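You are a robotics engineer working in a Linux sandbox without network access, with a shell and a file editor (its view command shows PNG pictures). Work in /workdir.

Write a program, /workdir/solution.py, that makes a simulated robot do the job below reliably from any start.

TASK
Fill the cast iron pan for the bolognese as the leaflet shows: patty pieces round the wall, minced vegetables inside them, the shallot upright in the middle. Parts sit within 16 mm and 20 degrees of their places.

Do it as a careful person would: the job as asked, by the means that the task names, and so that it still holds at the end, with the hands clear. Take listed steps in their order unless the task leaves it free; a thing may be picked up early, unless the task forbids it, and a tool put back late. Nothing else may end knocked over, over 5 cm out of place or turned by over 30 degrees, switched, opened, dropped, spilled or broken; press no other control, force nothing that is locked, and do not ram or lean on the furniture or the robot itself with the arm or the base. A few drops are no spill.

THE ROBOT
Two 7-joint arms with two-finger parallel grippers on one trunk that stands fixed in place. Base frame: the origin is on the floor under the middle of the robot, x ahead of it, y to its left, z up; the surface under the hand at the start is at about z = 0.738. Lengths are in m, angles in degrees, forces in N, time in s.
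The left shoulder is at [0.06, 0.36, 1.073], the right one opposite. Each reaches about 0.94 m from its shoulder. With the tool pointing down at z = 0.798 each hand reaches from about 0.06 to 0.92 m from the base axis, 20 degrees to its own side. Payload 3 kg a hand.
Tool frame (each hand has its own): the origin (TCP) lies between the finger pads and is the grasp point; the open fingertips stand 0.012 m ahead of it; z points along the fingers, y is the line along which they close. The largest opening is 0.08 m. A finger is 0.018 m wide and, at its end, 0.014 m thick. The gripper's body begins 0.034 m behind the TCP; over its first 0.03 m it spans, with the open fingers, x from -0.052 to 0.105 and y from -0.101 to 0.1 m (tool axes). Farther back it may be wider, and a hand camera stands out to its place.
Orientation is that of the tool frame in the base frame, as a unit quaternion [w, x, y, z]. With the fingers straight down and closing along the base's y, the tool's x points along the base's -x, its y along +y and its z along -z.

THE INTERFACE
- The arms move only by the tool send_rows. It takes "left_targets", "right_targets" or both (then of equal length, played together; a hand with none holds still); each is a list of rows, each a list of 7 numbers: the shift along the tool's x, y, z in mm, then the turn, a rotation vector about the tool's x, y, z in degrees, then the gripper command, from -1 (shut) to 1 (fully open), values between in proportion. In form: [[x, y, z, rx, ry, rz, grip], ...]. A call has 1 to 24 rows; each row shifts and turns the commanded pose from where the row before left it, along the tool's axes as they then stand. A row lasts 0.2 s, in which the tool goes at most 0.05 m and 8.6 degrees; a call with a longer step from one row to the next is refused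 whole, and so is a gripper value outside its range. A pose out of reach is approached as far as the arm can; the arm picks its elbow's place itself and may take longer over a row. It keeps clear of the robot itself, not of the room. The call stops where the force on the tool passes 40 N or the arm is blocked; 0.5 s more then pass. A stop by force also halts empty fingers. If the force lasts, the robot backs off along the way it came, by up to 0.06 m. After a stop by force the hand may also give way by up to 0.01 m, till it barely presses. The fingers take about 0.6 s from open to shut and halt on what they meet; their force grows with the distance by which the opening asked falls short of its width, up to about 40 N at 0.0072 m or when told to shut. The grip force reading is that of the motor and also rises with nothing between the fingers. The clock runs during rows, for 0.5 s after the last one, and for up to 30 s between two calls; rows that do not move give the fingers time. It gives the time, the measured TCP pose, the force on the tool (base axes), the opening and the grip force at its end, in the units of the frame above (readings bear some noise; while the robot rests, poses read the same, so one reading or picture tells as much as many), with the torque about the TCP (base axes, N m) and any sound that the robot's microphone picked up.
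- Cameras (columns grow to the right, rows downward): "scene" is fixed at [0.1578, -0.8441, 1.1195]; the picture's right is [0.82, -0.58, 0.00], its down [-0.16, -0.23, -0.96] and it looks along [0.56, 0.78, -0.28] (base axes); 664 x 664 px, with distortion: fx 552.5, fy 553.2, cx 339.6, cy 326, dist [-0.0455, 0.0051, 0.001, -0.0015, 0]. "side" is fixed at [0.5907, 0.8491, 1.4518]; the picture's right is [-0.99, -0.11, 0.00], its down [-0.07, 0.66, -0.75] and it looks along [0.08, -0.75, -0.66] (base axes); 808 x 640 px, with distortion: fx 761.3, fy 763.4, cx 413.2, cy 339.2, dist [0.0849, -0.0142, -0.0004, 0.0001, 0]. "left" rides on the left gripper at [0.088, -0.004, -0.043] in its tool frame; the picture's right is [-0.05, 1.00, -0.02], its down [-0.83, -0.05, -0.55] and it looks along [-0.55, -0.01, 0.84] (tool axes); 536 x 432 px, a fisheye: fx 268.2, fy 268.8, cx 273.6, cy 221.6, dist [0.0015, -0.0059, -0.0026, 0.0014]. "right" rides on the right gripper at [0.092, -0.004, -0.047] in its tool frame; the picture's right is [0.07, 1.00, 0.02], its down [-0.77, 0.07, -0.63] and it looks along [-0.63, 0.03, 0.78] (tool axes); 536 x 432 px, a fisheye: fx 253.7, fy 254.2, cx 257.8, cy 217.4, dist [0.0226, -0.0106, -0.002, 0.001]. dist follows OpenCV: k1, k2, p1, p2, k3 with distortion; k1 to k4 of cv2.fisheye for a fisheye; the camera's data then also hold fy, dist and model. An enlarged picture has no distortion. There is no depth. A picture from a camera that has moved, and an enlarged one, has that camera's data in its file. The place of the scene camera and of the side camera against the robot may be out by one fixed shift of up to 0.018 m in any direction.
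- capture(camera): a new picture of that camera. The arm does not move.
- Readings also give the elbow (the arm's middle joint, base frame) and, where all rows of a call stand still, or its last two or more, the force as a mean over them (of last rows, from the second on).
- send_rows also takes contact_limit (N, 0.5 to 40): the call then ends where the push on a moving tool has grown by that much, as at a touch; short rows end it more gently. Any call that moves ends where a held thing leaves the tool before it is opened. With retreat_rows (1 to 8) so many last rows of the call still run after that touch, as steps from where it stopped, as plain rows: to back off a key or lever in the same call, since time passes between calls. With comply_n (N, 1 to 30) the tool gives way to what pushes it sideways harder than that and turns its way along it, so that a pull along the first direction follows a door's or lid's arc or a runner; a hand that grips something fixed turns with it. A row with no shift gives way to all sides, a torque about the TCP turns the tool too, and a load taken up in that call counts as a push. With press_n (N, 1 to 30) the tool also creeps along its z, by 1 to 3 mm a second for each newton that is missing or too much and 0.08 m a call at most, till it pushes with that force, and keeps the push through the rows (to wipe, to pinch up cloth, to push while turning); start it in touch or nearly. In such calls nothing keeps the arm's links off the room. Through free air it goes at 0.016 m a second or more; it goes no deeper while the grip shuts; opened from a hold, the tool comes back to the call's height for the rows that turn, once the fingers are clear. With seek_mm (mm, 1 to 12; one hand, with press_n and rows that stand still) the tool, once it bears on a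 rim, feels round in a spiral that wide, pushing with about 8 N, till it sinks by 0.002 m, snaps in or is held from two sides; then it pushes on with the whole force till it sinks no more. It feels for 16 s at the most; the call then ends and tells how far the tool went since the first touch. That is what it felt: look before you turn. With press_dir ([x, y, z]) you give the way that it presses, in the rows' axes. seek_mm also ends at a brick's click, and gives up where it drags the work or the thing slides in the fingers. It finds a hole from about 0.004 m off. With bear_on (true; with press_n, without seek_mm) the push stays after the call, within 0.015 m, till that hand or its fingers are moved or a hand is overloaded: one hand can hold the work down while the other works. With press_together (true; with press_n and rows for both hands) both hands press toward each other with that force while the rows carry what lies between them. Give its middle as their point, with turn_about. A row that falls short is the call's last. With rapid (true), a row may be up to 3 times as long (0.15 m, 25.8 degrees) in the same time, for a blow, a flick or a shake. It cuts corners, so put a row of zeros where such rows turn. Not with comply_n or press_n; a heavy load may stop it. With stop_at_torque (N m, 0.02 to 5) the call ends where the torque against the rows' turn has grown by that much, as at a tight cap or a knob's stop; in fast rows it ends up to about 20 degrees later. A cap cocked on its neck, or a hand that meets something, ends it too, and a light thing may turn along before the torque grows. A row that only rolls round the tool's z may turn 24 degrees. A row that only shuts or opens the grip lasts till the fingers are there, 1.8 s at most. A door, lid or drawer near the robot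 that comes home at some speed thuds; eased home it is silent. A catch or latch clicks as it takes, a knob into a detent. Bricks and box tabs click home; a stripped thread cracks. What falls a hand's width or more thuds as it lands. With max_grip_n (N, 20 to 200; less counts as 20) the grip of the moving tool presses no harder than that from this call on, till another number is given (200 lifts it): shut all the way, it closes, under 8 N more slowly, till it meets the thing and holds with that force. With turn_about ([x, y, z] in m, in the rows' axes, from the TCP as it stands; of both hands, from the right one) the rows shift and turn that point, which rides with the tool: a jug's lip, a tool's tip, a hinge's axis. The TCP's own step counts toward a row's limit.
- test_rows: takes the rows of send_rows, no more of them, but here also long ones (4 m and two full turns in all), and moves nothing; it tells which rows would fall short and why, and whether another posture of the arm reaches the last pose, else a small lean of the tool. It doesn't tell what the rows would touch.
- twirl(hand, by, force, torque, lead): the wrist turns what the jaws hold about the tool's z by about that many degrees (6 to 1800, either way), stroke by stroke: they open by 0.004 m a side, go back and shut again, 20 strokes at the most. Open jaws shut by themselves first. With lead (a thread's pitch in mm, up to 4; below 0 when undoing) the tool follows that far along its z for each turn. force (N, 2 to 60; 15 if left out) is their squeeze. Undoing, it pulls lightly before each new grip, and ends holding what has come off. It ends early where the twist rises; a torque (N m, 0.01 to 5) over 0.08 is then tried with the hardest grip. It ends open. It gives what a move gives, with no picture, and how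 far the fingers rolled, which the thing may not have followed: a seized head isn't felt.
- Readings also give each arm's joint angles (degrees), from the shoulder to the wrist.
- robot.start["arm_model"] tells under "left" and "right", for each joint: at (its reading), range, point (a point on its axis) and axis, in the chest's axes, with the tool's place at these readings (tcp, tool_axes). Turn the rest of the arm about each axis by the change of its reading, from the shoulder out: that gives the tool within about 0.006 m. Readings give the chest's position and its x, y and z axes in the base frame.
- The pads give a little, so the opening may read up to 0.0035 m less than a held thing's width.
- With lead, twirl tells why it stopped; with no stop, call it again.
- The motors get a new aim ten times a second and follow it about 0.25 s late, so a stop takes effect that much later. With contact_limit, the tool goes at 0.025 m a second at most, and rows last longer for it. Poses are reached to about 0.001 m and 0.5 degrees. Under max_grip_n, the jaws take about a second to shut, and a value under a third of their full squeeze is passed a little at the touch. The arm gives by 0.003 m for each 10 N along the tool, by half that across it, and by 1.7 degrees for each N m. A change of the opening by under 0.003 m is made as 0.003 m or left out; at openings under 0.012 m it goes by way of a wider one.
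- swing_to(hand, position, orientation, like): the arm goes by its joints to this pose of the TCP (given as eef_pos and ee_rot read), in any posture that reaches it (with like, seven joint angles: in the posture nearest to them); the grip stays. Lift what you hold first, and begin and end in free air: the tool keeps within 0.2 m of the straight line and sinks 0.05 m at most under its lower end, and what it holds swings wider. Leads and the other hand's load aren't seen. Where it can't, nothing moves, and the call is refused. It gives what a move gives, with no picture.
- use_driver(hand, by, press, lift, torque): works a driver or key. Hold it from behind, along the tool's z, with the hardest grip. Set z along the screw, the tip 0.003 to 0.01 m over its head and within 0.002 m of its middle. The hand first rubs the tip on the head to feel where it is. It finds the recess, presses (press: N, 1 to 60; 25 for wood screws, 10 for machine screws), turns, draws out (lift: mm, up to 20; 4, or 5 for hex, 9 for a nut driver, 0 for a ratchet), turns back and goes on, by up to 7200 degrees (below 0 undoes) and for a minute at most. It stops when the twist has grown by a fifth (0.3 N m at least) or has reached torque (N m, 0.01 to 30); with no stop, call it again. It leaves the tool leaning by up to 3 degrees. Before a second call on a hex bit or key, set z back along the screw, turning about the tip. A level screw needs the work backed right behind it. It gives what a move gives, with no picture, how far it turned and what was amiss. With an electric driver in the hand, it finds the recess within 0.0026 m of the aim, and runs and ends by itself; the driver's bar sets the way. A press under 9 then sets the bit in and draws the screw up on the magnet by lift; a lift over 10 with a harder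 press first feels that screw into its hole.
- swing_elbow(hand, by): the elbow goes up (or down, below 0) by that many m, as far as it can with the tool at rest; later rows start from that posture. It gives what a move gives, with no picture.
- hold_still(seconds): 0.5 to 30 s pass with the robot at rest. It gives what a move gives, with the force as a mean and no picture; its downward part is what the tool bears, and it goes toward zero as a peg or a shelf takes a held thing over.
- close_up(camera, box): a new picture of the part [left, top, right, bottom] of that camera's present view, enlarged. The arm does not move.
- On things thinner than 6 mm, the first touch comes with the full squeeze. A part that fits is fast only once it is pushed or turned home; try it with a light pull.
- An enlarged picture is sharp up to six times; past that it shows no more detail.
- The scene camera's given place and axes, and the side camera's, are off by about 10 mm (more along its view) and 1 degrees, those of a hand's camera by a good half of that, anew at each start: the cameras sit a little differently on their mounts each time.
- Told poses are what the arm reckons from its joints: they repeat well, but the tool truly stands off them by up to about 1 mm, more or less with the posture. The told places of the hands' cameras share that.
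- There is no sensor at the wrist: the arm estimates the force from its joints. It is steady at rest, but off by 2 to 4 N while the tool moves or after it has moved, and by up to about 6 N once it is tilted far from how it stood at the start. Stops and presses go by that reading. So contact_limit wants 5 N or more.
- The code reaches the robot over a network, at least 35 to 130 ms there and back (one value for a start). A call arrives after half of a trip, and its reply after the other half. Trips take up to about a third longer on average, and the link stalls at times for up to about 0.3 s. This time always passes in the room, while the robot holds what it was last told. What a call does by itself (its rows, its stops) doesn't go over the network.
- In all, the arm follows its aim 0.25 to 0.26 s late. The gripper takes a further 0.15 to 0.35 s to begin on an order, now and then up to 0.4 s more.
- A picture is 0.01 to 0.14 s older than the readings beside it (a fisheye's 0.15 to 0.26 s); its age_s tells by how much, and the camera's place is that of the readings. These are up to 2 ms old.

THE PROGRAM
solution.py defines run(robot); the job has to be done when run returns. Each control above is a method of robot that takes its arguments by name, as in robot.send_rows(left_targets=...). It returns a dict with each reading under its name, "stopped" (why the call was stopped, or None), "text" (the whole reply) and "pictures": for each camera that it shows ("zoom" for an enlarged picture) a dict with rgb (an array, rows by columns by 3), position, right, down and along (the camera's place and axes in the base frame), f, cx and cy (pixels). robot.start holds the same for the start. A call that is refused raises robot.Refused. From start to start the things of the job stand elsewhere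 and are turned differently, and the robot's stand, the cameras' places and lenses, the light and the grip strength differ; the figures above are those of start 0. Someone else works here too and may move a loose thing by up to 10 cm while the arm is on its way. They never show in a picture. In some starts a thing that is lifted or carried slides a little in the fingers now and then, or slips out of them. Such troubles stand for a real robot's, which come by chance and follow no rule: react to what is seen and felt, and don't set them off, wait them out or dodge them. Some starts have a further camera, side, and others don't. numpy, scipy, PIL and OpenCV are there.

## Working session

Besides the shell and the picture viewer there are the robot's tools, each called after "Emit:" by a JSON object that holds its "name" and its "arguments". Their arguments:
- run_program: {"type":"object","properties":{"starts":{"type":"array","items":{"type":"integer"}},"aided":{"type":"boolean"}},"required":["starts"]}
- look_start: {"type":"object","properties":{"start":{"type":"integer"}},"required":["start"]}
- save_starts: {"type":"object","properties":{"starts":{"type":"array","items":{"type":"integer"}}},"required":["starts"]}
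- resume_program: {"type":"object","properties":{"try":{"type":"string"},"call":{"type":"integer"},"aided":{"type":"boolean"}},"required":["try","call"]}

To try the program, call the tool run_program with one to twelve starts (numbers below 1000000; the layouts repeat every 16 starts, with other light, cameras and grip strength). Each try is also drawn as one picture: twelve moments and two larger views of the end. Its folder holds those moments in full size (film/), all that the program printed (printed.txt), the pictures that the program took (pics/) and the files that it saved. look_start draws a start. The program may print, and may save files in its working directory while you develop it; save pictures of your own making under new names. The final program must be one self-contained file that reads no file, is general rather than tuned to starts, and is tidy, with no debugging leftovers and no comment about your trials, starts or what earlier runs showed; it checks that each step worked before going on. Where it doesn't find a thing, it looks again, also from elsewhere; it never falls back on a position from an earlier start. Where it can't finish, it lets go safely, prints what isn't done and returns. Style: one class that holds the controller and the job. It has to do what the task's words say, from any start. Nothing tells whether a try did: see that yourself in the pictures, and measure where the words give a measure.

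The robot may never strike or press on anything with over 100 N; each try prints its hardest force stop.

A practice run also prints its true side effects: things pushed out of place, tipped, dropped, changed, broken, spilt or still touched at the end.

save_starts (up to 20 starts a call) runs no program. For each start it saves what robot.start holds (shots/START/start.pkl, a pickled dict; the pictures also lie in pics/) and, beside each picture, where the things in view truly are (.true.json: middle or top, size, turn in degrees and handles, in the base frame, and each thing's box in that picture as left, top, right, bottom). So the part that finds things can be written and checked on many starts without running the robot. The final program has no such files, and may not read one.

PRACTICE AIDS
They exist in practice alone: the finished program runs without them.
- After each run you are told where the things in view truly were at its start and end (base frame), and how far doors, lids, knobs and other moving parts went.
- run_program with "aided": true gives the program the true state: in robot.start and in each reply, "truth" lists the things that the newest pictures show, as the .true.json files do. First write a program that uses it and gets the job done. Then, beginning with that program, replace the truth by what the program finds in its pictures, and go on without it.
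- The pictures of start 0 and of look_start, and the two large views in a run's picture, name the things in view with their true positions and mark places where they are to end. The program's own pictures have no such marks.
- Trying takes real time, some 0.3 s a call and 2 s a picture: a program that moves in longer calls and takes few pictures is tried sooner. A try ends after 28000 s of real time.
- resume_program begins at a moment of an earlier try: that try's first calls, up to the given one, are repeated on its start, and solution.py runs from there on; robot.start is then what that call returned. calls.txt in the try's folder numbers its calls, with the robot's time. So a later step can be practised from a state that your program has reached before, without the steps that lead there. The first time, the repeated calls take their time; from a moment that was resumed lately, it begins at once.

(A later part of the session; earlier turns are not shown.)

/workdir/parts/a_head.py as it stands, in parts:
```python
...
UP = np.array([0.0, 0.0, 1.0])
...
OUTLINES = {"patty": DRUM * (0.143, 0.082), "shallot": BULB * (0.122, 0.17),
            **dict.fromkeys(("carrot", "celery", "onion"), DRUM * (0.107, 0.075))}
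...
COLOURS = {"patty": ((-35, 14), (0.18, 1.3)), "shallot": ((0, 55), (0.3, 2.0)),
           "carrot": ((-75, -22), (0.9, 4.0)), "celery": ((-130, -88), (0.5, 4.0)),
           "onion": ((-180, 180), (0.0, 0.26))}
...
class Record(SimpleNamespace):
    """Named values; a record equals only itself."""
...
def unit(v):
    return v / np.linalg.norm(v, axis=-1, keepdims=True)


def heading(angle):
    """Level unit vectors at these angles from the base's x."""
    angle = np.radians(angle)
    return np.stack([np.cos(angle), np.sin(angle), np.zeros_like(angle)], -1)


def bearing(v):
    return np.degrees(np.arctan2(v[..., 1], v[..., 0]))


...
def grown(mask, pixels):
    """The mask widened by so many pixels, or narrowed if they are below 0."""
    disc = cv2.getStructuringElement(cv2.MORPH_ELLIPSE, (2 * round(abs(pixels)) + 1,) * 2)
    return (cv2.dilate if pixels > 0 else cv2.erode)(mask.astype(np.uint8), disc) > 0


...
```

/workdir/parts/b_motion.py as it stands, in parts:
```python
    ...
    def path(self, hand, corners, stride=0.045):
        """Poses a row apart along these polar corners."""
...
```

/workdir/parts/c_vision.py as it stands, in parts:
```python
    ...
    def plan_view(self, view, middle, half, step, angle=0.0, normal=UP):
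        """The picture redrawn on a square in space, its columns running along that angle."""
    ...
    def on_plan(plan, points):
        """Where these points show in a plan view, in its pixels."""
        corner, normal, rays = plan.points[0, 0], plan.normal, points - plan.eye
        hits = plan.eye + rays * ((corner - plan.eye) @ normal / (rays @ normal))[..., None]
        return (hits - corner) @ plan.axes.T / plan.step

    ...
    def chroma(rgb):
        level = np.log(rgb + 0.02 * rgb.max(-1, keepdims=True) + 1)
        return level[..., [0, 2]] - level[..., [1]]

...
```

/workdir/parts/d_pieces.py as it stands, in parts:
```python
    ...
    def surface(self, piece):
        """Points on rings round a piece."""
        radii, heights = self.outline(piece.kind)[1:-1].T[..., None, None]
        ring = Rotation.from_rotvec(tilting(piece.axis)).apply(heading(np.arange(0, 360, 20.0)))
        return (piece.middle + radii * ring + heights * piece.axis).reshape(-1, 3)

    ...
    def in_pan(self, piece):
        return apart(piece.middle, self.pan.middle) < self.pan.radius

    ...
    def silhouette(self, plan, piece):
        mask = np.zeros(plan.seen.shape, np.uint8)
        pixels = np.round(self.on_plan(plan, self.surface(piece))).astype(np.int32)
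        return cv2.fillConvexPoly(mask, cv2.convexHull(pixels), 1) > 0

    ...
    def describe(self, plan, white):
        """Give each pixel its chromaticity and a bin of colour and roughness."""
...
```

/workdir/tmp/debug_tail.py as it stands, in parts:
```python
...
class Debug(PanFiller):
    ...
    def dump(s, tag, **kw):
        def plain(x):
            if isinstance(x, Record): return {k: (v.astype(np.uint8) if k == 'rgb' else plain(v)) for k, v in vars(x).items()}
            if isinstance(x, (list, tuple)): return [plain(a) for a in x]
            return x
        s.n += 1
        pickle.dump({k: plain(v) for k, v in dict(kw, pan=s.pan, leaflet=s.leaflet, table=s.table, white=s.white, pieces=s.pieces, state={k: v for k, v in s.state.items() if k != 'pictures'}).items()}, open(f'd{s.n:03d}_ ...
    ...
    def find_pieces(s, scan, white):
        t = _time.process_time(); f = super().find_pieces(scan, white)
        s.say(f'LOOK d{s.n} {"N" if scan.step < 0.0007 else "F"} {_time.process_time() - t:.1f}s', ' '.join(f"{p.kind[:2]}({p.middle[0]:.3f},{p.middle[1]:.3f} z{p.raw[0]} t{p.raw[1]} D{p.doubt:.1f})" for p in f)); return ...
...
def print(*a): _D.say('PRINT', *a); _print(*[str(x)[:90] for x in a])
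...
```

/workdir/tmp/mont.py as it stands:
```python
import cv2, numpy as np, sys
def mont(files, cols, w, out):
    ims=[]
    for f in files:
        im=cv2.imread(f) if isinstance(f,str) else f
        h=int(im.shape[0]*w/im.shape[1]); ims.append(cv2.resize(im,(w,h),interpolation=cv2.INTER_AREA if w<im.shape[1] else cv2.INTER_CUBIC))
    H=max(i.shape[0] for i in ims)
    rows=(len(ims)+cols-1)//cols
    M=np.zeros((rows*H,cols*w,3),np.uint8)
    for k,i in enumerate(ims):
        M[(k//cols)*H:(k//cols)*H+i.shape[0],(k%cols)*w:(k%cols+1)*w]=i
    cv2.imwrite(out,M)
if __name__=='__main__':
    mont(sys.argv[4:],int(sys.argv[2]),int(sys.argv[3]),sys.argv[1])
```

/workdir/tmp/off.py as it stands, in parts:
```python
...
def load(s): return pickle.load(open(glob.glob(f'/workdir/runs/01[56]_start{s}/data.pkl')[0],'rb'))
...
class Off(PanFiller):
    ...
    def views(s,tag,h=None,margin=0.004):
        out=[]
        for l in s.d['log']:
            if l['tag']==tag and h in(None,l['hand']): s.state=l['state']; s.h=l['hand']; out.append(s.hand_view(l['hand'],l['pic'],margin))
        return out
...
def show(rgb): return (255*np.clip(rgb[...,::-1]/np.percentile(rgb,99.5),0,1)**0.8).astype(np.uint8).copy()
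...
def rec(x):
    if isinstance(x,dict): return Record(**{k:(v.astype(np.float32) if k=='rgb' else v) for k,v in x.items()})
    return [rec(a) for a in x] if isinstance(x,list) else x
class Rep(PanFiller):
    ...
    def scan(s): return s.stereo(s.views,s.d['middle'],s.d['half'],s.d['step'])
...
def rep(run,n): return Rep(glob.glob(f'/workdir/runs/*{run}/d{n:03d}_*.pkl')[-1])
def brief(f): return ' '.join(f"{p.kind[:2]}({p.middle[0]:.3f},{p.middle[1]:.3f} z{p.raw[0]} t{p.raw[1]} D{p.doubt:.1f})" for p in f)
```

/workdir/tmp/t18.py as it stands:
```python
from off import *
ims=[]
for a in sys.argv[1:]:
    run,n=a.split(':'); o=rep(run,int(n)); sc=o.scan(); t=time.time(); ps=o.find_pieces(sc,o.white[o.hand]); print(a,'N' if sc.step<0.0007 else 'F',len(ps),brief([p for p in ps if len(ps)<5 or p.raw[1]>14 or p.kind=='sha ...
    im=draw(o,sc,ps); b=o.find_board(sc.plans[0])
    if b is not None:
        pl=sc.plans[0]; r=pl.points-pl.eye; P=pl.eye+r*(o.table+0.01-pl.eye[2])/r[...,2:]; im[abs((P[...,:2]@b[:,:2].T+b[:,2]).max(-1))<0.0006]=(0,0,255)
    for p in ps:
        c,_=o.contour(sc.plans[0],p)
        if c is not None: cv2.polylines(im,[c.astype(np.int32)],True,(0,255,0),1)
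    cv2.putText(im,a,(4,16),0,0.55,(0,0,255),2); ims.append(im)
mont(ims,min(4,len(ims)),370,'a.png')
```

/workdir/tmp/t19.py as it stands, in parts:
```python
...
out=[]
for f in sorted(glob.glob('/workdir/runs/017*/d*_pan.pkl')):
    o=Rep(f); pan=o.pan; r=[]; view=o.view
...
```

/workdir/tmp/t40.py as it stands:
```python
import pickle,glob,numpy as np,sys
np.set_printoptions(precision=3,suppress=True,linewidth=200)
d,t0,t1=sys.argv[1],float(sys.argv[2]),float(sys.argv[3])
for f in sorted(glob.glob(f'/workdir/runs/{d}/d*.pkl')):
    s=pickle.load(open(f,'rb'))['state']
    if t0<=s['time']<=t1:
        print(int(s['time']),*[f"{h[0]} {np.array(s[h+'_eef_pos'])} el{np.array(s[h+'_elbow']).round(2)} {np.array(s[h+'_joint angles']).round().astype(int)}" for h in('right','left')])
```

View /workdir/tmp/m.png

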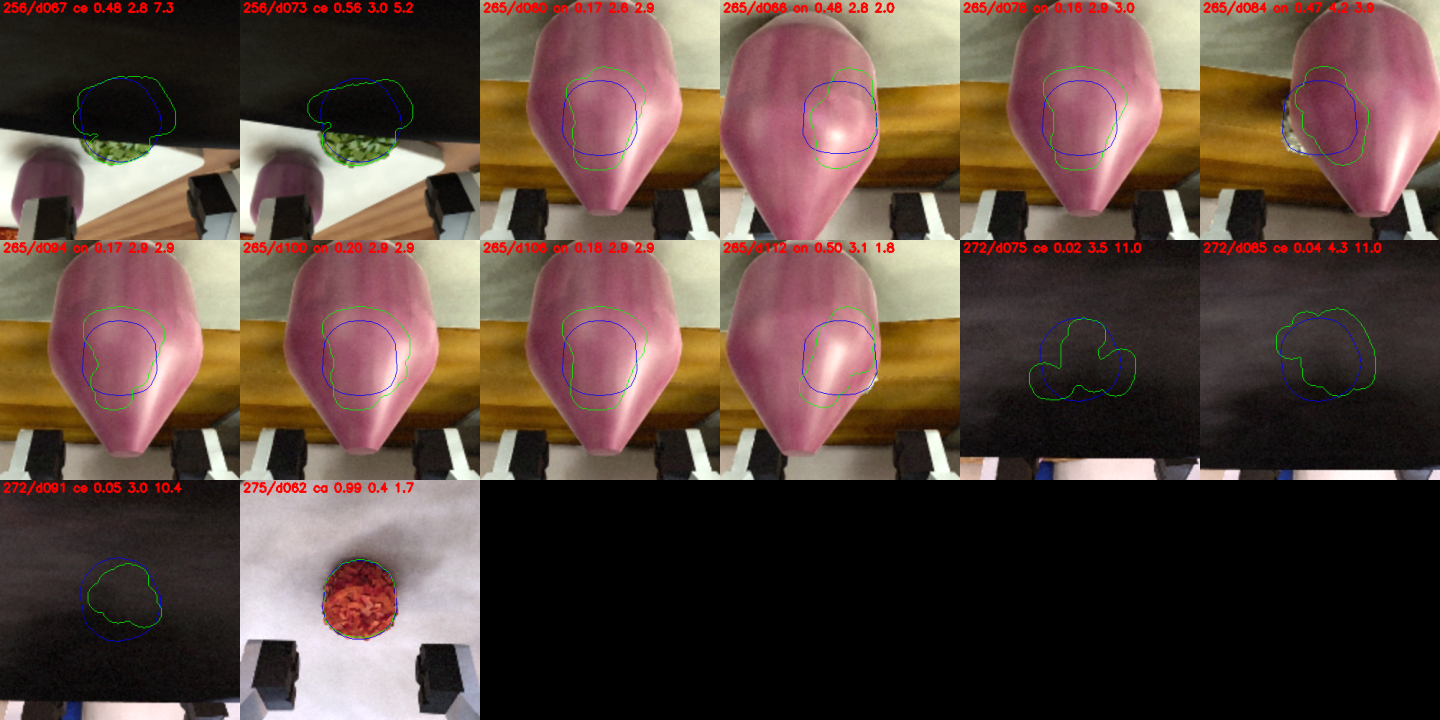

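View /workdir/tmp/a.png

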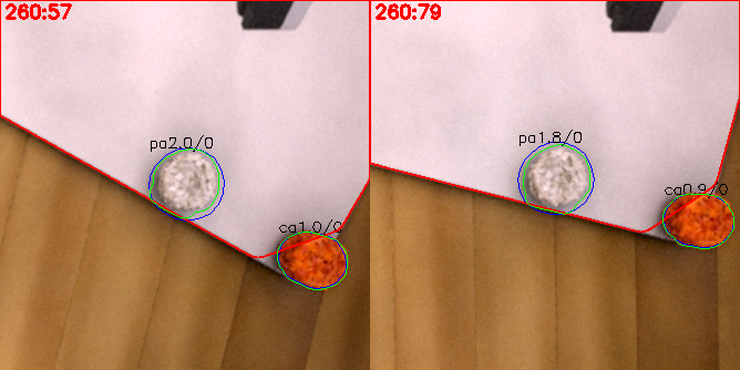

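```bash
cd /workdir; f=runs/020_start260/log.txt; awk -F'[][]' '$2>1126' $f | sed 's/the force on the tool.*got//' | grep -v '^.[0-9]*. LOOK d[0-9]* F' | cut -c1-150 | head -14; python3 tmp/t40.py 020_start260 1100 1420 | cut -c1-82 | awk 'NR%3==0'; grep -o '..(0.7[56].,0.[45]..[^)]*)' $f | head -5;  grep -o '..(0.8[789].,-0.2[3-6].[^)]*)' $f | tr '\n' ' '; echo; f=runs/020_start275/log.txt; grep -o 'sh([^)]*)' $f | tr '\n' ' '; tail -5 $f | cut -c1-200; grep 'TAKE.*shallot' runs/0{18_start211,19_start227,20_start259}/log.txt | cut -c1-170; cat tmp/t28.py
```

```text
[1166] LOOK d100 N 0.1s pa(0.799,0.283 z8.0 t3 D2.1)
[1166] TAKE left patty [0.799 0.283 0.766] t0 -> [0.59  0.056 0.761] cost 4.5 slack 12 lean 0/0 rise 9.5/10.5
[1174] CREEP [ 0.3  0.2 33.1] [ 0.8 -0.2  0.1] 0.3 [1.7, -0.3, -0.2]
[1204] PINCH 36.5 45.0:0.1 42.0:0.0 39.0:0.1 36.0:0.1 36.0:0.1m 35.0:0.0 35.0:0.1m 33.0:0.0 33.0:0.1m 31.0:0.0 31.0:0.0m False
[1209] PRINT Trying again: the fingers did not feel the patty
[1386] LOOK d122 N 0.2s on(0.799,0.284 z10.2 t3 D1.3)
[1399] LOOK d123 N 1.0s pa(0.886,-0.254 z0.7 t5 D2.5)
[1399] TAKE right patty [ 0.886 -0.254  0.756] t0 -> [0.59  0.056 0.761] cost 12.4 slack 12 lean 18/18 rise 9.5/10.5
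[1410] CREEP [ 0.6 -0.1 33.2] [-0.   0.7  0.1] 0.2 [-0.1, 1.1, 0.8]
[1418] PINCH 36.5 45.0:0.0 42.0:0.1 39.0:0.0 37.1:2.5 37.1:2.5m True
[1422] ELBOW right [0.38, -0.4069, 1.115] [0.38, -0.4031, 1.12] None [ 0.1 -0.4  0.1] 2.2
[1435] STOP right stopped in row 10 (right hand): the held thing left the tool; the commanded pose is now the measured one [0.8874, -0.2542, 0.7659] [
[1435] CREEP [ 0.5 -0.2 28.3] [1.  0.1 0.4] 0.1 [-0.9, 1.0, -2.1]
[1440] CARRY 37.1:3.2 37.1:2.9
1117 r [ 0.87  -0.328  0.962] el[ 0.32 -0.21  1.2 ] [  43   58  -52   82   34   29
1148 r [ 0.709 -0.443  0.961] el[ 0.26 -0.11  1.13] [  66   79  -86  108   57   54
1171 r [ 0.418 -0.513  1.   ] el[ 0.16 -0.11  1.26] [  85   59 -113  148   55   75
1230 r [ 0.418 -0.512  1.   ] el[ 0.16 -0.11  1.26] [  85   59 -113  148   55   74
1252 r [ 0.418 -0.513  1.001] el[ 0.16 -0.11  1.26] [  85   59 -113  149   55   74
1281 r [ 0.418 -0.513  1.001] el[ 0.16 -0.11  1.26] [  85   59 -113  148   55   74
1313 r [ 0.377 -0.054  0.97 ] el[ 0.15 -0.37  1.39] [120 -16 -66 142 -49  62 -49] 
1338 r [ 0.869 -0.328  0.963] el[ 0.32 -0.25  1.23] [  32   48  -36   84    5   25
1361 r [ 0.529 -0.351  0.969] el[ 0.1  -0.14  1.31] [101  42 -93 139  20  49 -98] 
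1386 r [ 0.418 -0.512  1.   ] el[ 0.07 -0.24  1.38] [ 114   30 -136  152   26   53
on(0.761,0.501 z8.2 t5 D2.7)
on(0.761,0.501 z7.6 t19 D2.5)
pa(0.760,0.502 z6.2 t19 D2.9)
pa(0.761,0.501 z7.7 t2 D2.0)
pa(0.759,0.501 z8.0 t17 D2.3)
pa(0.887,-0.252 z-0.2 t9 D2.4) pa(0.886,-0.253 z-0.0 t15 D2.3) pa(0.886,-0.252 z0.8 t3 D2.4) pa(0.887,-0.253 z1.1 t9 D2.1) pa(0.887,-0.253 z-0.6 t13 D2.4) pa(0.889,-0.252 z-0.0 t1 D2.5) pa(0.887,-0.253 z-0.3 t5 D2.4) pa(0.887,-0.251 z-1.6 t6 D2.4) pa(0.888,-0.252 z0.5 t5 D2.3) pa(0.887,-0.254 z0.1 t1 D2.1) pa(0.886,-0.254 z0.7 t5 D2.5) pa(0.887,-0.252 z-0.2 t3 D2.5) pa(0.886,-0.252 z-0.1 t5 D2.2) pa(0.885,-0.250 z0.3 t2 D2.5) pa(0.885,-0.251 z0.8 t6 D2.2) pa(0.885,-0.249 z0.5 t14 D2.5) pa(0.886,-0.249 z-0.2 t4 D2.1) pa(0.886,-0.245 z0.4 t5 D2.4) pa(0.884,-0.247 z-0.2 t5 D2.2) pa(0.886,-0.246 z-1.1 t8 D2.6) pa(0.885,-0.246 z0.4 t5 D2.1) pa(0.884,-0.245 z-0.8 t8 D2.4) pa(0.884,-0.245 z1.2 t2 D2.0) pa(0.885,-0.240 z0.0 t1 D2.4) pa(0.883,-0.242 z0.1 t1 D2.3) pa(0.885,-0.239 z0.6 t5 D2.6) pa(0.884,-0.240 z0.5 t4 D2.2) 
sh(0.873,0.273 z1.5 t39 D1.8) sh(0.875,0.270 z-5.7 t31 D1.7) sh(0.726,-0.148 z-5.0 t24 D2.4) sh(0.718,-0.152 z-3.3 t31 D1.7) sh(0.740,-0.150 z-3.7 t69 D1.7) sh(0.742,-0.156 z-6.9 t73 D1.6) sh(0.741,-0.153 z-6.1 t73 D1.6) sh(0.740,-0.153 z-5.6 t73 D1.8) sh(0.741,-0.152 z-5.3 t74 D1.7) sh(0.741,-0.154 z-6.4 t83 D1.7) sh(0.741,-0.154 z-5.9 t66 D1.6) sh(0.741,-0.152 z-5.6 t73 D1.8) sh(0.741,-0.152 z-5.7 t73 D1.9) sh(0.740,-0.152 z-6.0 t80 D1.8) sh(0.742,-0.155 z-6.6 t75 D1.8) sh(0.742,-0.154 z-6.2 t69 D1.8) sh(0.741,-0.153 z-5.1 t75 D1.9) [1435] PRINT Trying again: no piece can be brought to an open place
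[1449] LOOK d101 N 2.4s ce(0.688,-0.134 z4.6 t5 D0.6) ce(0.782,-0.154 z5.0 t3 D0.7) ca(0.724,-0.104 z4.9 t6 D0.7) on(0.769,-0.113 z4.4 t5 D0.7) on(0.707,-0.183 z4.6 t9 D0.8) ca(0.752,-0.192 z4.8 t2 D0
[1449] PRINT Trying again: no piece can be brought to an open place
[1455] PRINT Not done: the pan still lacks 1 shallot
[1464] LOOK d102 F 1.6s ce(0.783,-0.154 z3.6 t7 D0.9) ce(0.689,-0.135 z4.0 t2 D0.9) ca(0.724,-0.104 z3.7 t4 D1.0) pa(0.769,-0.052 z4.6 t3 D1.1) ca(0.753,-0.192 z4.4 t1 D1.1) pa(0.706,-0.047 z4.3 t4 D1
runs/018_start211/log.txt:[1096] TAKE left shallot [0.875 0.269 0.756] t0 -> [ 0.739 -0.146  0.761] cost 8.0 lean 30/30 rise 9.5/10.5
runs/020_start259/log.txt:[1132] TAKE left shallot [0.874 0.268 0.756] t0 -> [ 0.74  -0.146  0.761] cost 6.7 slack 12 lean 30/30 rise 9.5/10.5
from off import *
for a in sys.argv[1:]:
    run,n=a.split(':'); o=rep(run,int(n)); sc=o.scan(); f=o.find_pieces(sc,o.white[o.hand])
    o.pieces=f+[p for p in o.pieces if not o.overlaps(p,f) and not o.gone(sc,p)]; o.fresh=f; o.board=o.find_board(sc.plans[0]) if sc.step<0.0007 else None
    st,lo=o.progress()
    if not st: print(a,'done'); continue
    t=time.time(); m=o.next_move(st,lo); print(a,len(o.pieces),f'{time.time()-t:.1f}s',end=' ')
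    print('none' if np.isinf(m.cost) else f'{m.hand} {m.piece.kind} {m.piece.middle} t{tilt(m.piece.axis):.0f} -> {m.place.middle} cost {m.cost:.1f} slack {1000*(m.opening-o.width(m.piece.kind)):.0f} lean {tilt(-m.pick[1].apply(UP)):.0f}/{tilt(-m.put[1].apply(UP)):.0f} off {1000*(m.pick[0]-m.piece.middle)}')
```

```bash
cd /workdir; f=runs/020_start275/log.txt; grep -B1 -A6 'TAKE.*shallot' $f | sed 's/the force on the tool.*got//' | cut -c1-160; L=$(grep 'sh(' $f | head -6 | sed 's/.*LOOK d\([0-9]*\).*/275:\1/'); cd tmp; export OMP_NUM_THREADS=1 OPENBLAS_NUM_THREADS=1; python3 t18.py $L | cut -c1-200; awk -F'[][]' '$2>1440' ../runs/020_start260/log.txt | grep -A5 TAKE | cut -c1-130 | head -8;  python3 t40.py 020_start260 1390 1480 | cut -c1-88
```

```text
[1169] LOOK d83 N 0.7s sh(0.875,0.270 z-5.7 t31 D1.7)
[1169] TAKE left shallot [0.875 0.27  0.75 ] t31 -> [ 0.739 -0.146  0.761] cost 12.9 slack 12 lean 16/30 rise 10.7/13.5
[1177] CREEP [-10.5   8.1  44.9] [ 0.   0.1 -0.6] 0.3 [-0.1, -0.6, -0.2]
[1184] PINCH 32.4 41.1:0.0 38.1:0.1 35.4:1.4 35.4:1.2m True
[1206] CREEP [ 0.2  0.2 27.9] [-0.1  0.2  0.4] 0.4 [0.2, 0.0, 0.6]
[1210] CARRY 35.4:1.0 35.4:0.7m 35.4:0.7 35.4:1.0m
[1217] LOOK d86 F 1.5s ca(0.724,-0.104 z5.6 t9 D0.8) ce(0.783,-0.154 z5.4 t6 D0.9) ca(0.752,-0.190 z5.3 t8 D0.9) pa(0.768,-0.052 z5.4 t3 D0.9) pa(0.706,-0.047 z
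[1234] LOOK d87 N 1.5s ce(0.784,-0.155 z4.3 t4 D0.6) ca(0.753,-0.191 z4.3 t3 D0.7) ca(0.725,-0.105 z4.5 t5 D0.7) on(0.770,-0.114 z4.2 t2 D0.9) ce(0.689,-0.135 z
[1234] TAKE right shallot [ 0.718 -0.152  0.753] t31 -> [ 0.739 -0.146  0.761] cost 28.8 slack 12 lean 26/57 rise 13.3/14.5
[1250] CREEP [-0.9  0.8 45.6] [ 0.1 -1.   0.7] 0.3 [3.8, 0.8, 1.8]
[1259] PINCH 32.4 41.1:0.0 38.1:0.0 35.1:0.0 32.7:2.2 32.7:2.5m True
[1271] CREEP [ 0.2  0.1 28.2] [-0.1 -0.1 -0.3] 0.4 [3.1, -0.2, -0.2]
[1275] CARRY 32.7:2.4 32.7:2.4
[1281] LOOK d90 F 2.0s ce(0.689,-0.135 z5.8 t3 D0.9) on(0.708,-0.182 z6.3 t16 D1.1) ce(0.783,-0.154 z5.3 t14 D1.1) pa(0.659,-0.089 z5.5 t5 D1.1) pa(0.639,-0.146
[1303] LOOK d91 N 1.1s ce(0.688,-0.135 z4.5 t2 D0.5) ce(0.783,-0.154 z4.3 t5 D0.6) ca(0.724,-0.105 z4.7 t3 D0.7) on(0.770,-0.114 z4.5 t11 D0.8) on(0.707,-0.183 
275:8 F 3 ca(0.717,0.271 z9.6 t5 D1.7) ca(0.786,0.213 z9.1 t2 D1.7) sh(0.873,0.273 z1.5 t39 D1.8)
275:83 N 1 sh(0.875,0.270 z-5.7 t31 D1.7)
275:86 F 17 sh(0.726,-0.148 z-5.0 t24 D2.4)
275:87 N 8 sh(0.718,-0.152 z-3.3 t31 D1.7)
275:90 F 17 on(0.708,-0.182 z6.3 t16 D1.1) sh(0.740,-0.150 z-3.7 t69 D1.7)
275:91 N 7 sh(0.742,-0.156 z-6.9 t73 D1.6)
[1456] TAKE right patty [ 0.886 -0.252  0.756] t0 -> [0.59  0.056 0.761] cost 12.2 slack 12 lean 18/18 rise 9.5/10.5
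[1464] CREEP [ 0.6  0.3 32.9] [ 0.  -0.3  0.1] 0.3 [-0.2, -1.4, 0.0]
[1470] STOP right stopped in row 1 (right hand): the held thing left the tool; the commanded pose is now the measured one [0.8864,
[1474] PINCH 36.5 45.0:0.0 42.0:0.1 39.0:0.0 37.0:2.4 37.0:2.5m True
[1479] ELBOW right [0.38, -0.4261, 1.0781] [0.3798, -0.3989, 1.125] None [-0.5  0.1  0.4] 3.1
[1496] CREEP [ 0.1  0.2 27.2] [-0.3  0.3  0.2] 0.2 [-0.6, 0.3, 1.3]
--
[1515] TAKE right patty [ 0.885 -0.251  0.756] t0 -> [0.59  0.056 0.761] cost 12.7 slack 12 lean 18/18 rise 9.5/10.5
1399 r [ 0.838 -0.278  0.854] el[ 0.36 -0.45  1.16] [ 151  -65 -127   78  -73   51 -124]
1407 r [ 0.887 -0.254  0.799] el[ 0.38 -0.4   1.08] [ 163  -78 -133   53  -53   48    4]
1448 r [ 0.804 -0.234  0.961] el[ 0.36 -0.47  1.12] [ 145  -82  -90   87 -118   95  -84]
1456 r [ 0.817 -0.234  0.842] el[ 0.37 -0.46  1.08] [ 148  -86 -102   82 -120   84  -80]
1461 r [ 0.887 -0.252  0.798] el[ 0.38 -0.41  1.04] [ 156  -92 -105   52  -84   59 -172]
```

View /workdir/tmp/a.png

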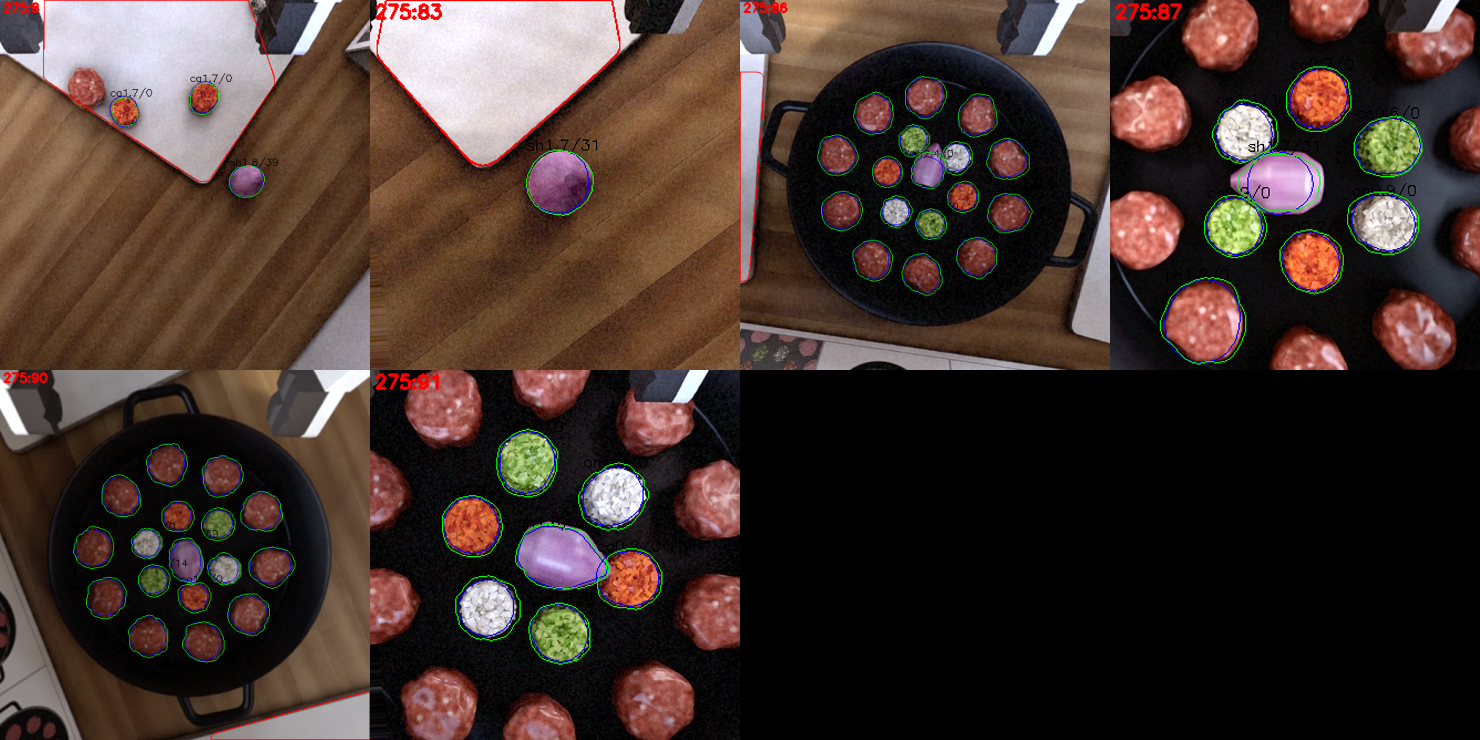

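```bash
cd /workdir/tmp; export OMP_NUM_THREADS=1 OPENBLAS_NUM_THREADS=1; cat > t42.py <<'E'
# colour of each piece that was about to be taken + local board colour, from the near scans
from off import *
import os
R=[]
for d in sorted(glob.glob('/workdir/runs/01[89]*')+glob.glob('/workdir/runs/020*')):
  for f in sorted(glob.glob(d+'/d*_piece.pkl')):
    n=int(f[-13:-10]); g=f'{d}/d{n-1:03d}_scan.pkl'
    if not os.path.exists(g): continue
    p=rec(pickle.load(open(f,'rb'))['piece']); o=Rep(g); pl=o.plan_view(o.views[0],o.d['middle'],o.d['half'],0.001); o.describe(pl,o.white[o.hand])
    m=grown(o.silhouette(pl,p),-3)
    if not m.any(): continue
    c=np.median(pl.chroma[m],0); L=pl.rgb.mean(-1); w=pl.seen&(np.linalg.norm(pl.chroma,axis=-1)<0.4)&(L>0.5*np.percentile(L,98)); w=grown(w,-8)
    b=np.median(pl.chroma[w],0) if w.mean()>0.05 else np.full(2,np.nan)
    R.append((d[-3:],n-1,p.kind,o.hand,c,b,np.median(L[m]),np.median(L[w]) if w.any() else 0,w.mean()))
pickle.dump(R,open('col.pkl','wb'))
for k in COLOURS:
    S=[r for r in R if r[2]==k]; c=np.array([r[4] for r in S]); b=np.array([r[5] for r in S]); ok=~np.isnan(b[:,0])
    for nm,x in(('fix',c[ok]),('loc',(c-b)[ok])): print(k,nm,len(x),'hue',np.percentile(bearing(x),[0,2,50,98,100]).round(),'sat',np.percentile(np.linalg.norm(x,axis=1),[0,2,10,50,98,100]))
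b=np.array([r[5] for r in R]); print('board',np.nanpercentile(b,[0,2,10,50,90,98,100],axis=0).T)
for r in R:
    if r[0]=='260' and r[3]=='left': print(r[1],r[2],r[4],r[5],int(r[6]),int(r[7]),round(r[8],2))
E
python3 t42.py
```

```text
patty fix 373 hue [-39. -37. -10.  13.  14.] sat [0.16 0.49 0.58 0.77 1.09 1.22]
patty loc 373 hue [-79. -35. -11.  12.  14.] sat [0.07 0.51 0.59 0.74 1.   1.09]
shallot fix 29 hue [16. 17. 27. 39. 39.] sat [0.35 0.42 0.5  0.68 0.84 0.85]
shallot loc 29 hue [23. 23. 33. 38. 38.] sat [0.42 0.44 0.5  0.6  0.82 0.82]
carrot fix 70 hue [-69. -69. -48. -14. -13.] sat [1.1  1.15 1.23 1.62 2.34 2.51]
carrot loc 70 hue [-70. -67. -48. -17. -16.] sat [1.   1.12 1.23 1.57 2.28 2.45]
celery fix 77 hue [-114. -112. -104.  -97.  -97.] sat [0.73 0.76 0.91 1.11 1.74 1.84]
celery loc 77 hue [-114. -111. -107. -101. -100.] sat [0.74 0.77 0.84 1.1  1.6  1.85]
onion fix 86 hue [-129. -113.  -75.    3.    6.] sat [0.04 0.05 0.08 0.17 0.26 0.29]
onion loc 86 hue [-106.  -93.  -67.  -53.  161.] sat [0.03 0.05 0.06 0.09 0.16 0.18]
board [[-0.13 -0.11 -0.06  0.02  0.11  0.16  0.18]
 [-0.25 -0.14 -0.09 -0.03  0.05  0.1   0.13]]
21 patty [ 0.69 -0.2 ] [0.12 0.05] 79 175 0.23
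25 patty [ 0.79 -0.3 ] [0.12 0.05] 52 161 0.25
29 patty [ 0.72 -0.23] [0.13 0.04] 65 146 0.36
41 patty [ 0.75 -0.25] [0.12 0.05] 65 164 0.42
49 patty [ 0.74 -0.24] [0.12 0.04] 62 163 0.35
57 patty [ 0.15 -0.04] [0.14 0.03] 126 160 0.43
79 patty [ 0.16 -0.04] [0.14 0.03] 116 150 0.4
100 patty [ 0.16 -0.05] [0.13 0.03] 114 136 0.38
```

```bash
cd /workdir/tmp; export OMP_NUM_THREADS=1 OPENBLAS_NUM_THREADS=1; cat > t43.py <<'E'
from off import *
R=pickle.load(open('col.pkl','rb')); P=[]
for d in sorted(glob.glob('/workdir/runs/01[89]*')+glob.glob('/workdir/runs/020*')):
  fs=sorted(glob.glob(d+'/d*_pan.pkl'))
  for f in [fs[i] for i in (0,1,5,10,12,-1) if i<len(fs)]:
    g=glob.glob(f'{d}/d{int(f[-11:-8])+1:03d}_scan.pkl')
    if not g: continue
    o=Rep(g[0]); pl=o.plan_view(o.views[0],o.d['middle'],o.d['half'],0.001); o.describe(pl,o.white[o.hand])
    for p in o.pieces:
        m=grown(o.silhouette(pl,p),-4)&pl.seen
        if o.in_pan(p) and m.any(): P.append((p.kind,np.median(pl.chroma[m],0)))
im=np.full((560,1000,3),255,np.uint8); col=dict(patty=(0,0,160),carrot=(0,140,255),celery=(0,160,0),onion=(90,90,90),shallot=(200,0,200))
px=lambda h,s:(int((h+140)*4.6),int(540-np.log((s+0.1)/0.1)*140))
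for k,(h,s) in COLOURS.items(): cv2.rectangle(im,px(h[0],s[0]),px(h[1],s[1]),col[k],1)
for r in R: cv2.circle(im,px(bearing(r[4]),np.linalg.norm(r[4])),2,col[r[2]],-1)
for k,c in P: cv2.drawMarker(im,px(bearing(c),np.linalg.norm(c)),col[k],1,5)
for h in range(-120,70,20): cv2.putText(im,str(h),(px(h,0)[0]-8,555),0,0.4,(0,0,0))
for s in (0.1,0.2,0.3,0.4,0.6,0.8,1,1.3,2): cv2.putText(im,str(s),(0,px(0,s)[1]+4),0,0.4,(0,0,0))
cv2.imwrite('a.png',im)
E
python3 t43.py
```

```text
(no output)
```

View /workdir/tmp/a.png

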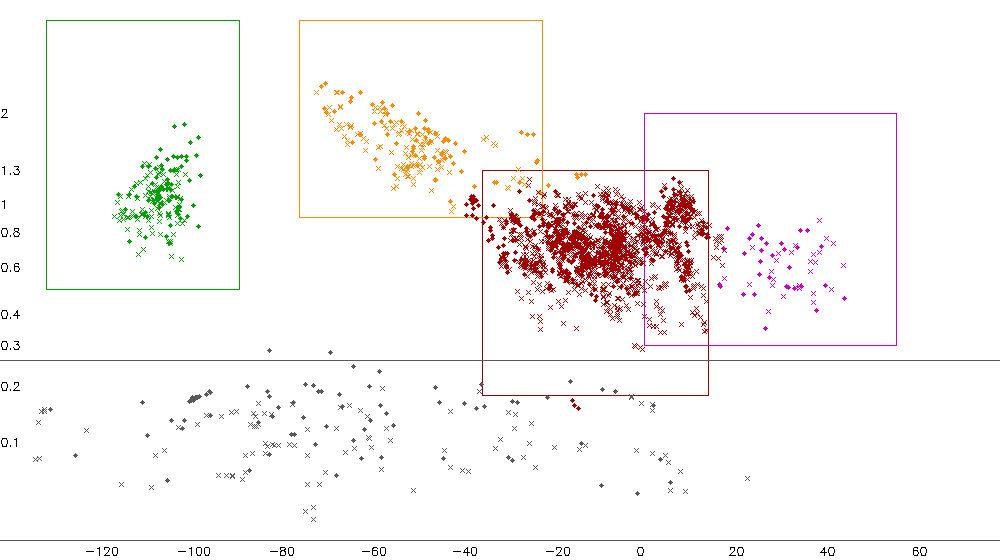

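```bash
cd /workdir/tmp; export OMP_NUM_THREADS=1 OPENBLAS_NUM_THREADS=1; cat > t44.py <<'E'
from off import *
ims=[]
def pic(o,v,p,tag):
    sg=unit(v.eye-p.middle); plan=o.plan_view(v,p.middle,0.036,0.0002,bearing(sg)+90,sg); im=show(plan.rgb)
    cv2.polylines(im,[cv2.convexHull(o.on_plan(plan,o.surface(p)).astype(np.int32))],True,(0,255,0),1); cv2.putText(im,tag,(4,16),0,0.55,(0,255,255),2); ims.append(im)
for n in (60,66):
    o=rep('265',n); pic(o,o.view,[p for p in o.pieces if p.kind=='shallot'][0],f'265:{n}')
for r in ('258','267'):
    o=Rep(sorted(glob.glob(f'/workdir/runs/020_start{r}/d*_piece.pkl'))[-1]); pic(o,o.view,o.piece,r)
for n in (87,91):
    o=rep('275',n); sc=o.scan(); p=[p for p in o.find_pieces(sc,o.white[o.hand]) if p.kind=='shallot'][0]
    for v in o.views: pic(o,v,p,brief([p])[15:])
mont(ims,4,330,'a.png')
E
python3 t44.py
```

```text
(no output)
```

View /workdir/tmp/a.png

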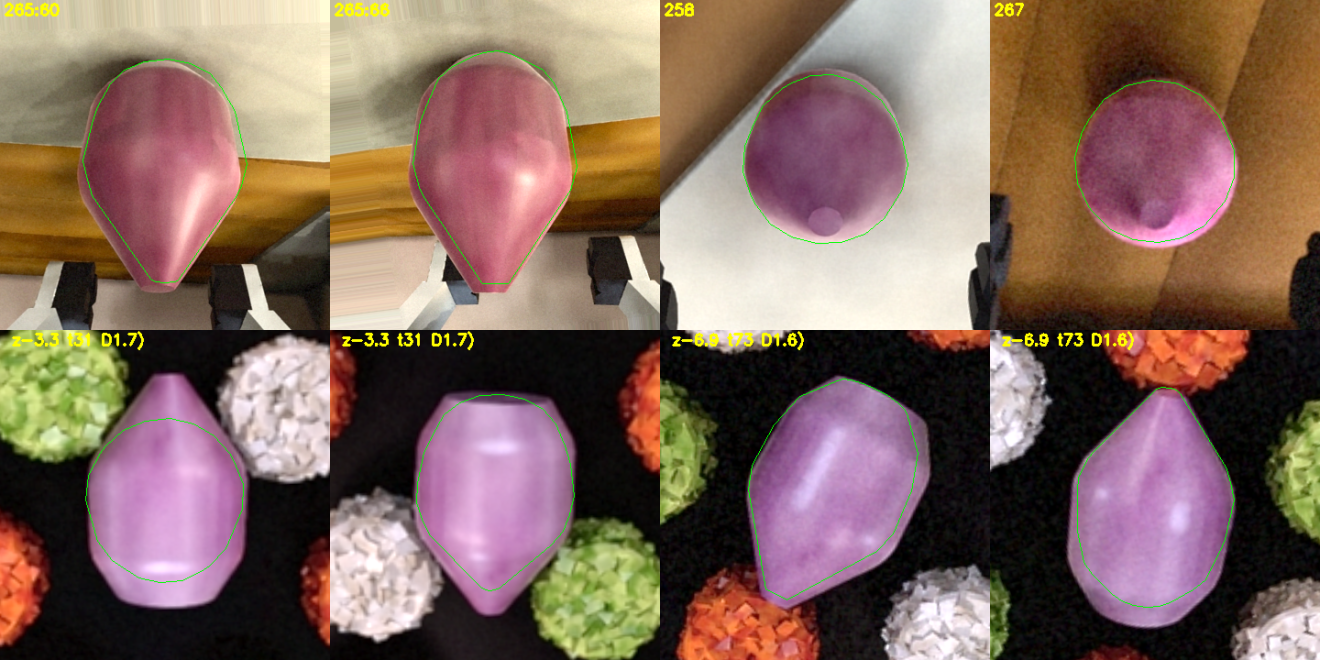

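```bash
cd /workdir/tmp; export OMP_NUM_THREADS=1 OPENBLAS_NUM_THREADS=1; cat > t45.py <<'E'
from off import *
import off
V=[]
for n in range(90,102):
    o=rep('275',n); mid=np.array([0.741,-0.153,o.table+0.022])
    for v in o.views:
        sg=unit(v.eye-mid); pl=o.plan_view(v,mid,0.04,0.0003,bearing(sg)+90,sg); o.describe(pl,o.white[o.hand]); c=pl.chroma; L=pl.rgb.mean(-1)
        m=(c[...,0]>0.12)&(c[...,1]>0.06)&(L>0.4*np.median(L[110:150,110:150])); m=grown(grown(m,-5),5); lab=cv2.connectedComponents(m.astype(np.uint8))[1]; m=lab==np.bincount(lab[m]).argmax()
        sp=heading(np.arange(0,360,7.5))[:,:2].T; V.append((pl,(np.argwhere(m)[:,::-1]@sp).max(0)+0.5))
def res(x):
    b=np.array([(0,-1),(x[5],-1),(x[6],x[7]),(1,x[8]),(x[9],x[10]),(x[11],1),(0,1)]); OUTLINES['shallot']=b*(x[12],x[13])
    p=Record(kind='shallot',middle=mid+x[:3]/100,axis=np.cos(x[3])*UP+np.sin(x[3])*heading(np.degrees(x[4]))); S=o.surface(p); res.p=p
    return np.concatenate([0.3*((o.on_plan(pl,S)@sp).max(0)-s) for pl,s in V]+[[20*(x[11]-0.16)]])
best=min((least_squares(res,[0,0,0,1.5,a,0.6,0.95,-0.6,0.05,0.9,0.27,0.15,0.122,0.18],loss='soft_l1',f_scale=0.5) for a in(0,1.5,3,-1.5)),key=lambda r:r.cost)
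np.set_printoptions(precision=3); print(best.x,np.degrees(best.x[3]),abs(res(best.x)).mean(),o.surface(res.p)[:,2].min()-o.table)
E
python3 t45.py
```

```text
[ 0.037 -0.255  0.281  1.389 -1.266  0.62   0.96  -0.622  0.133  0.916  0.294  0.168  0.121  0.17 ] 79.59015074777167 0.19264163182223465 0.006256262717439842
```

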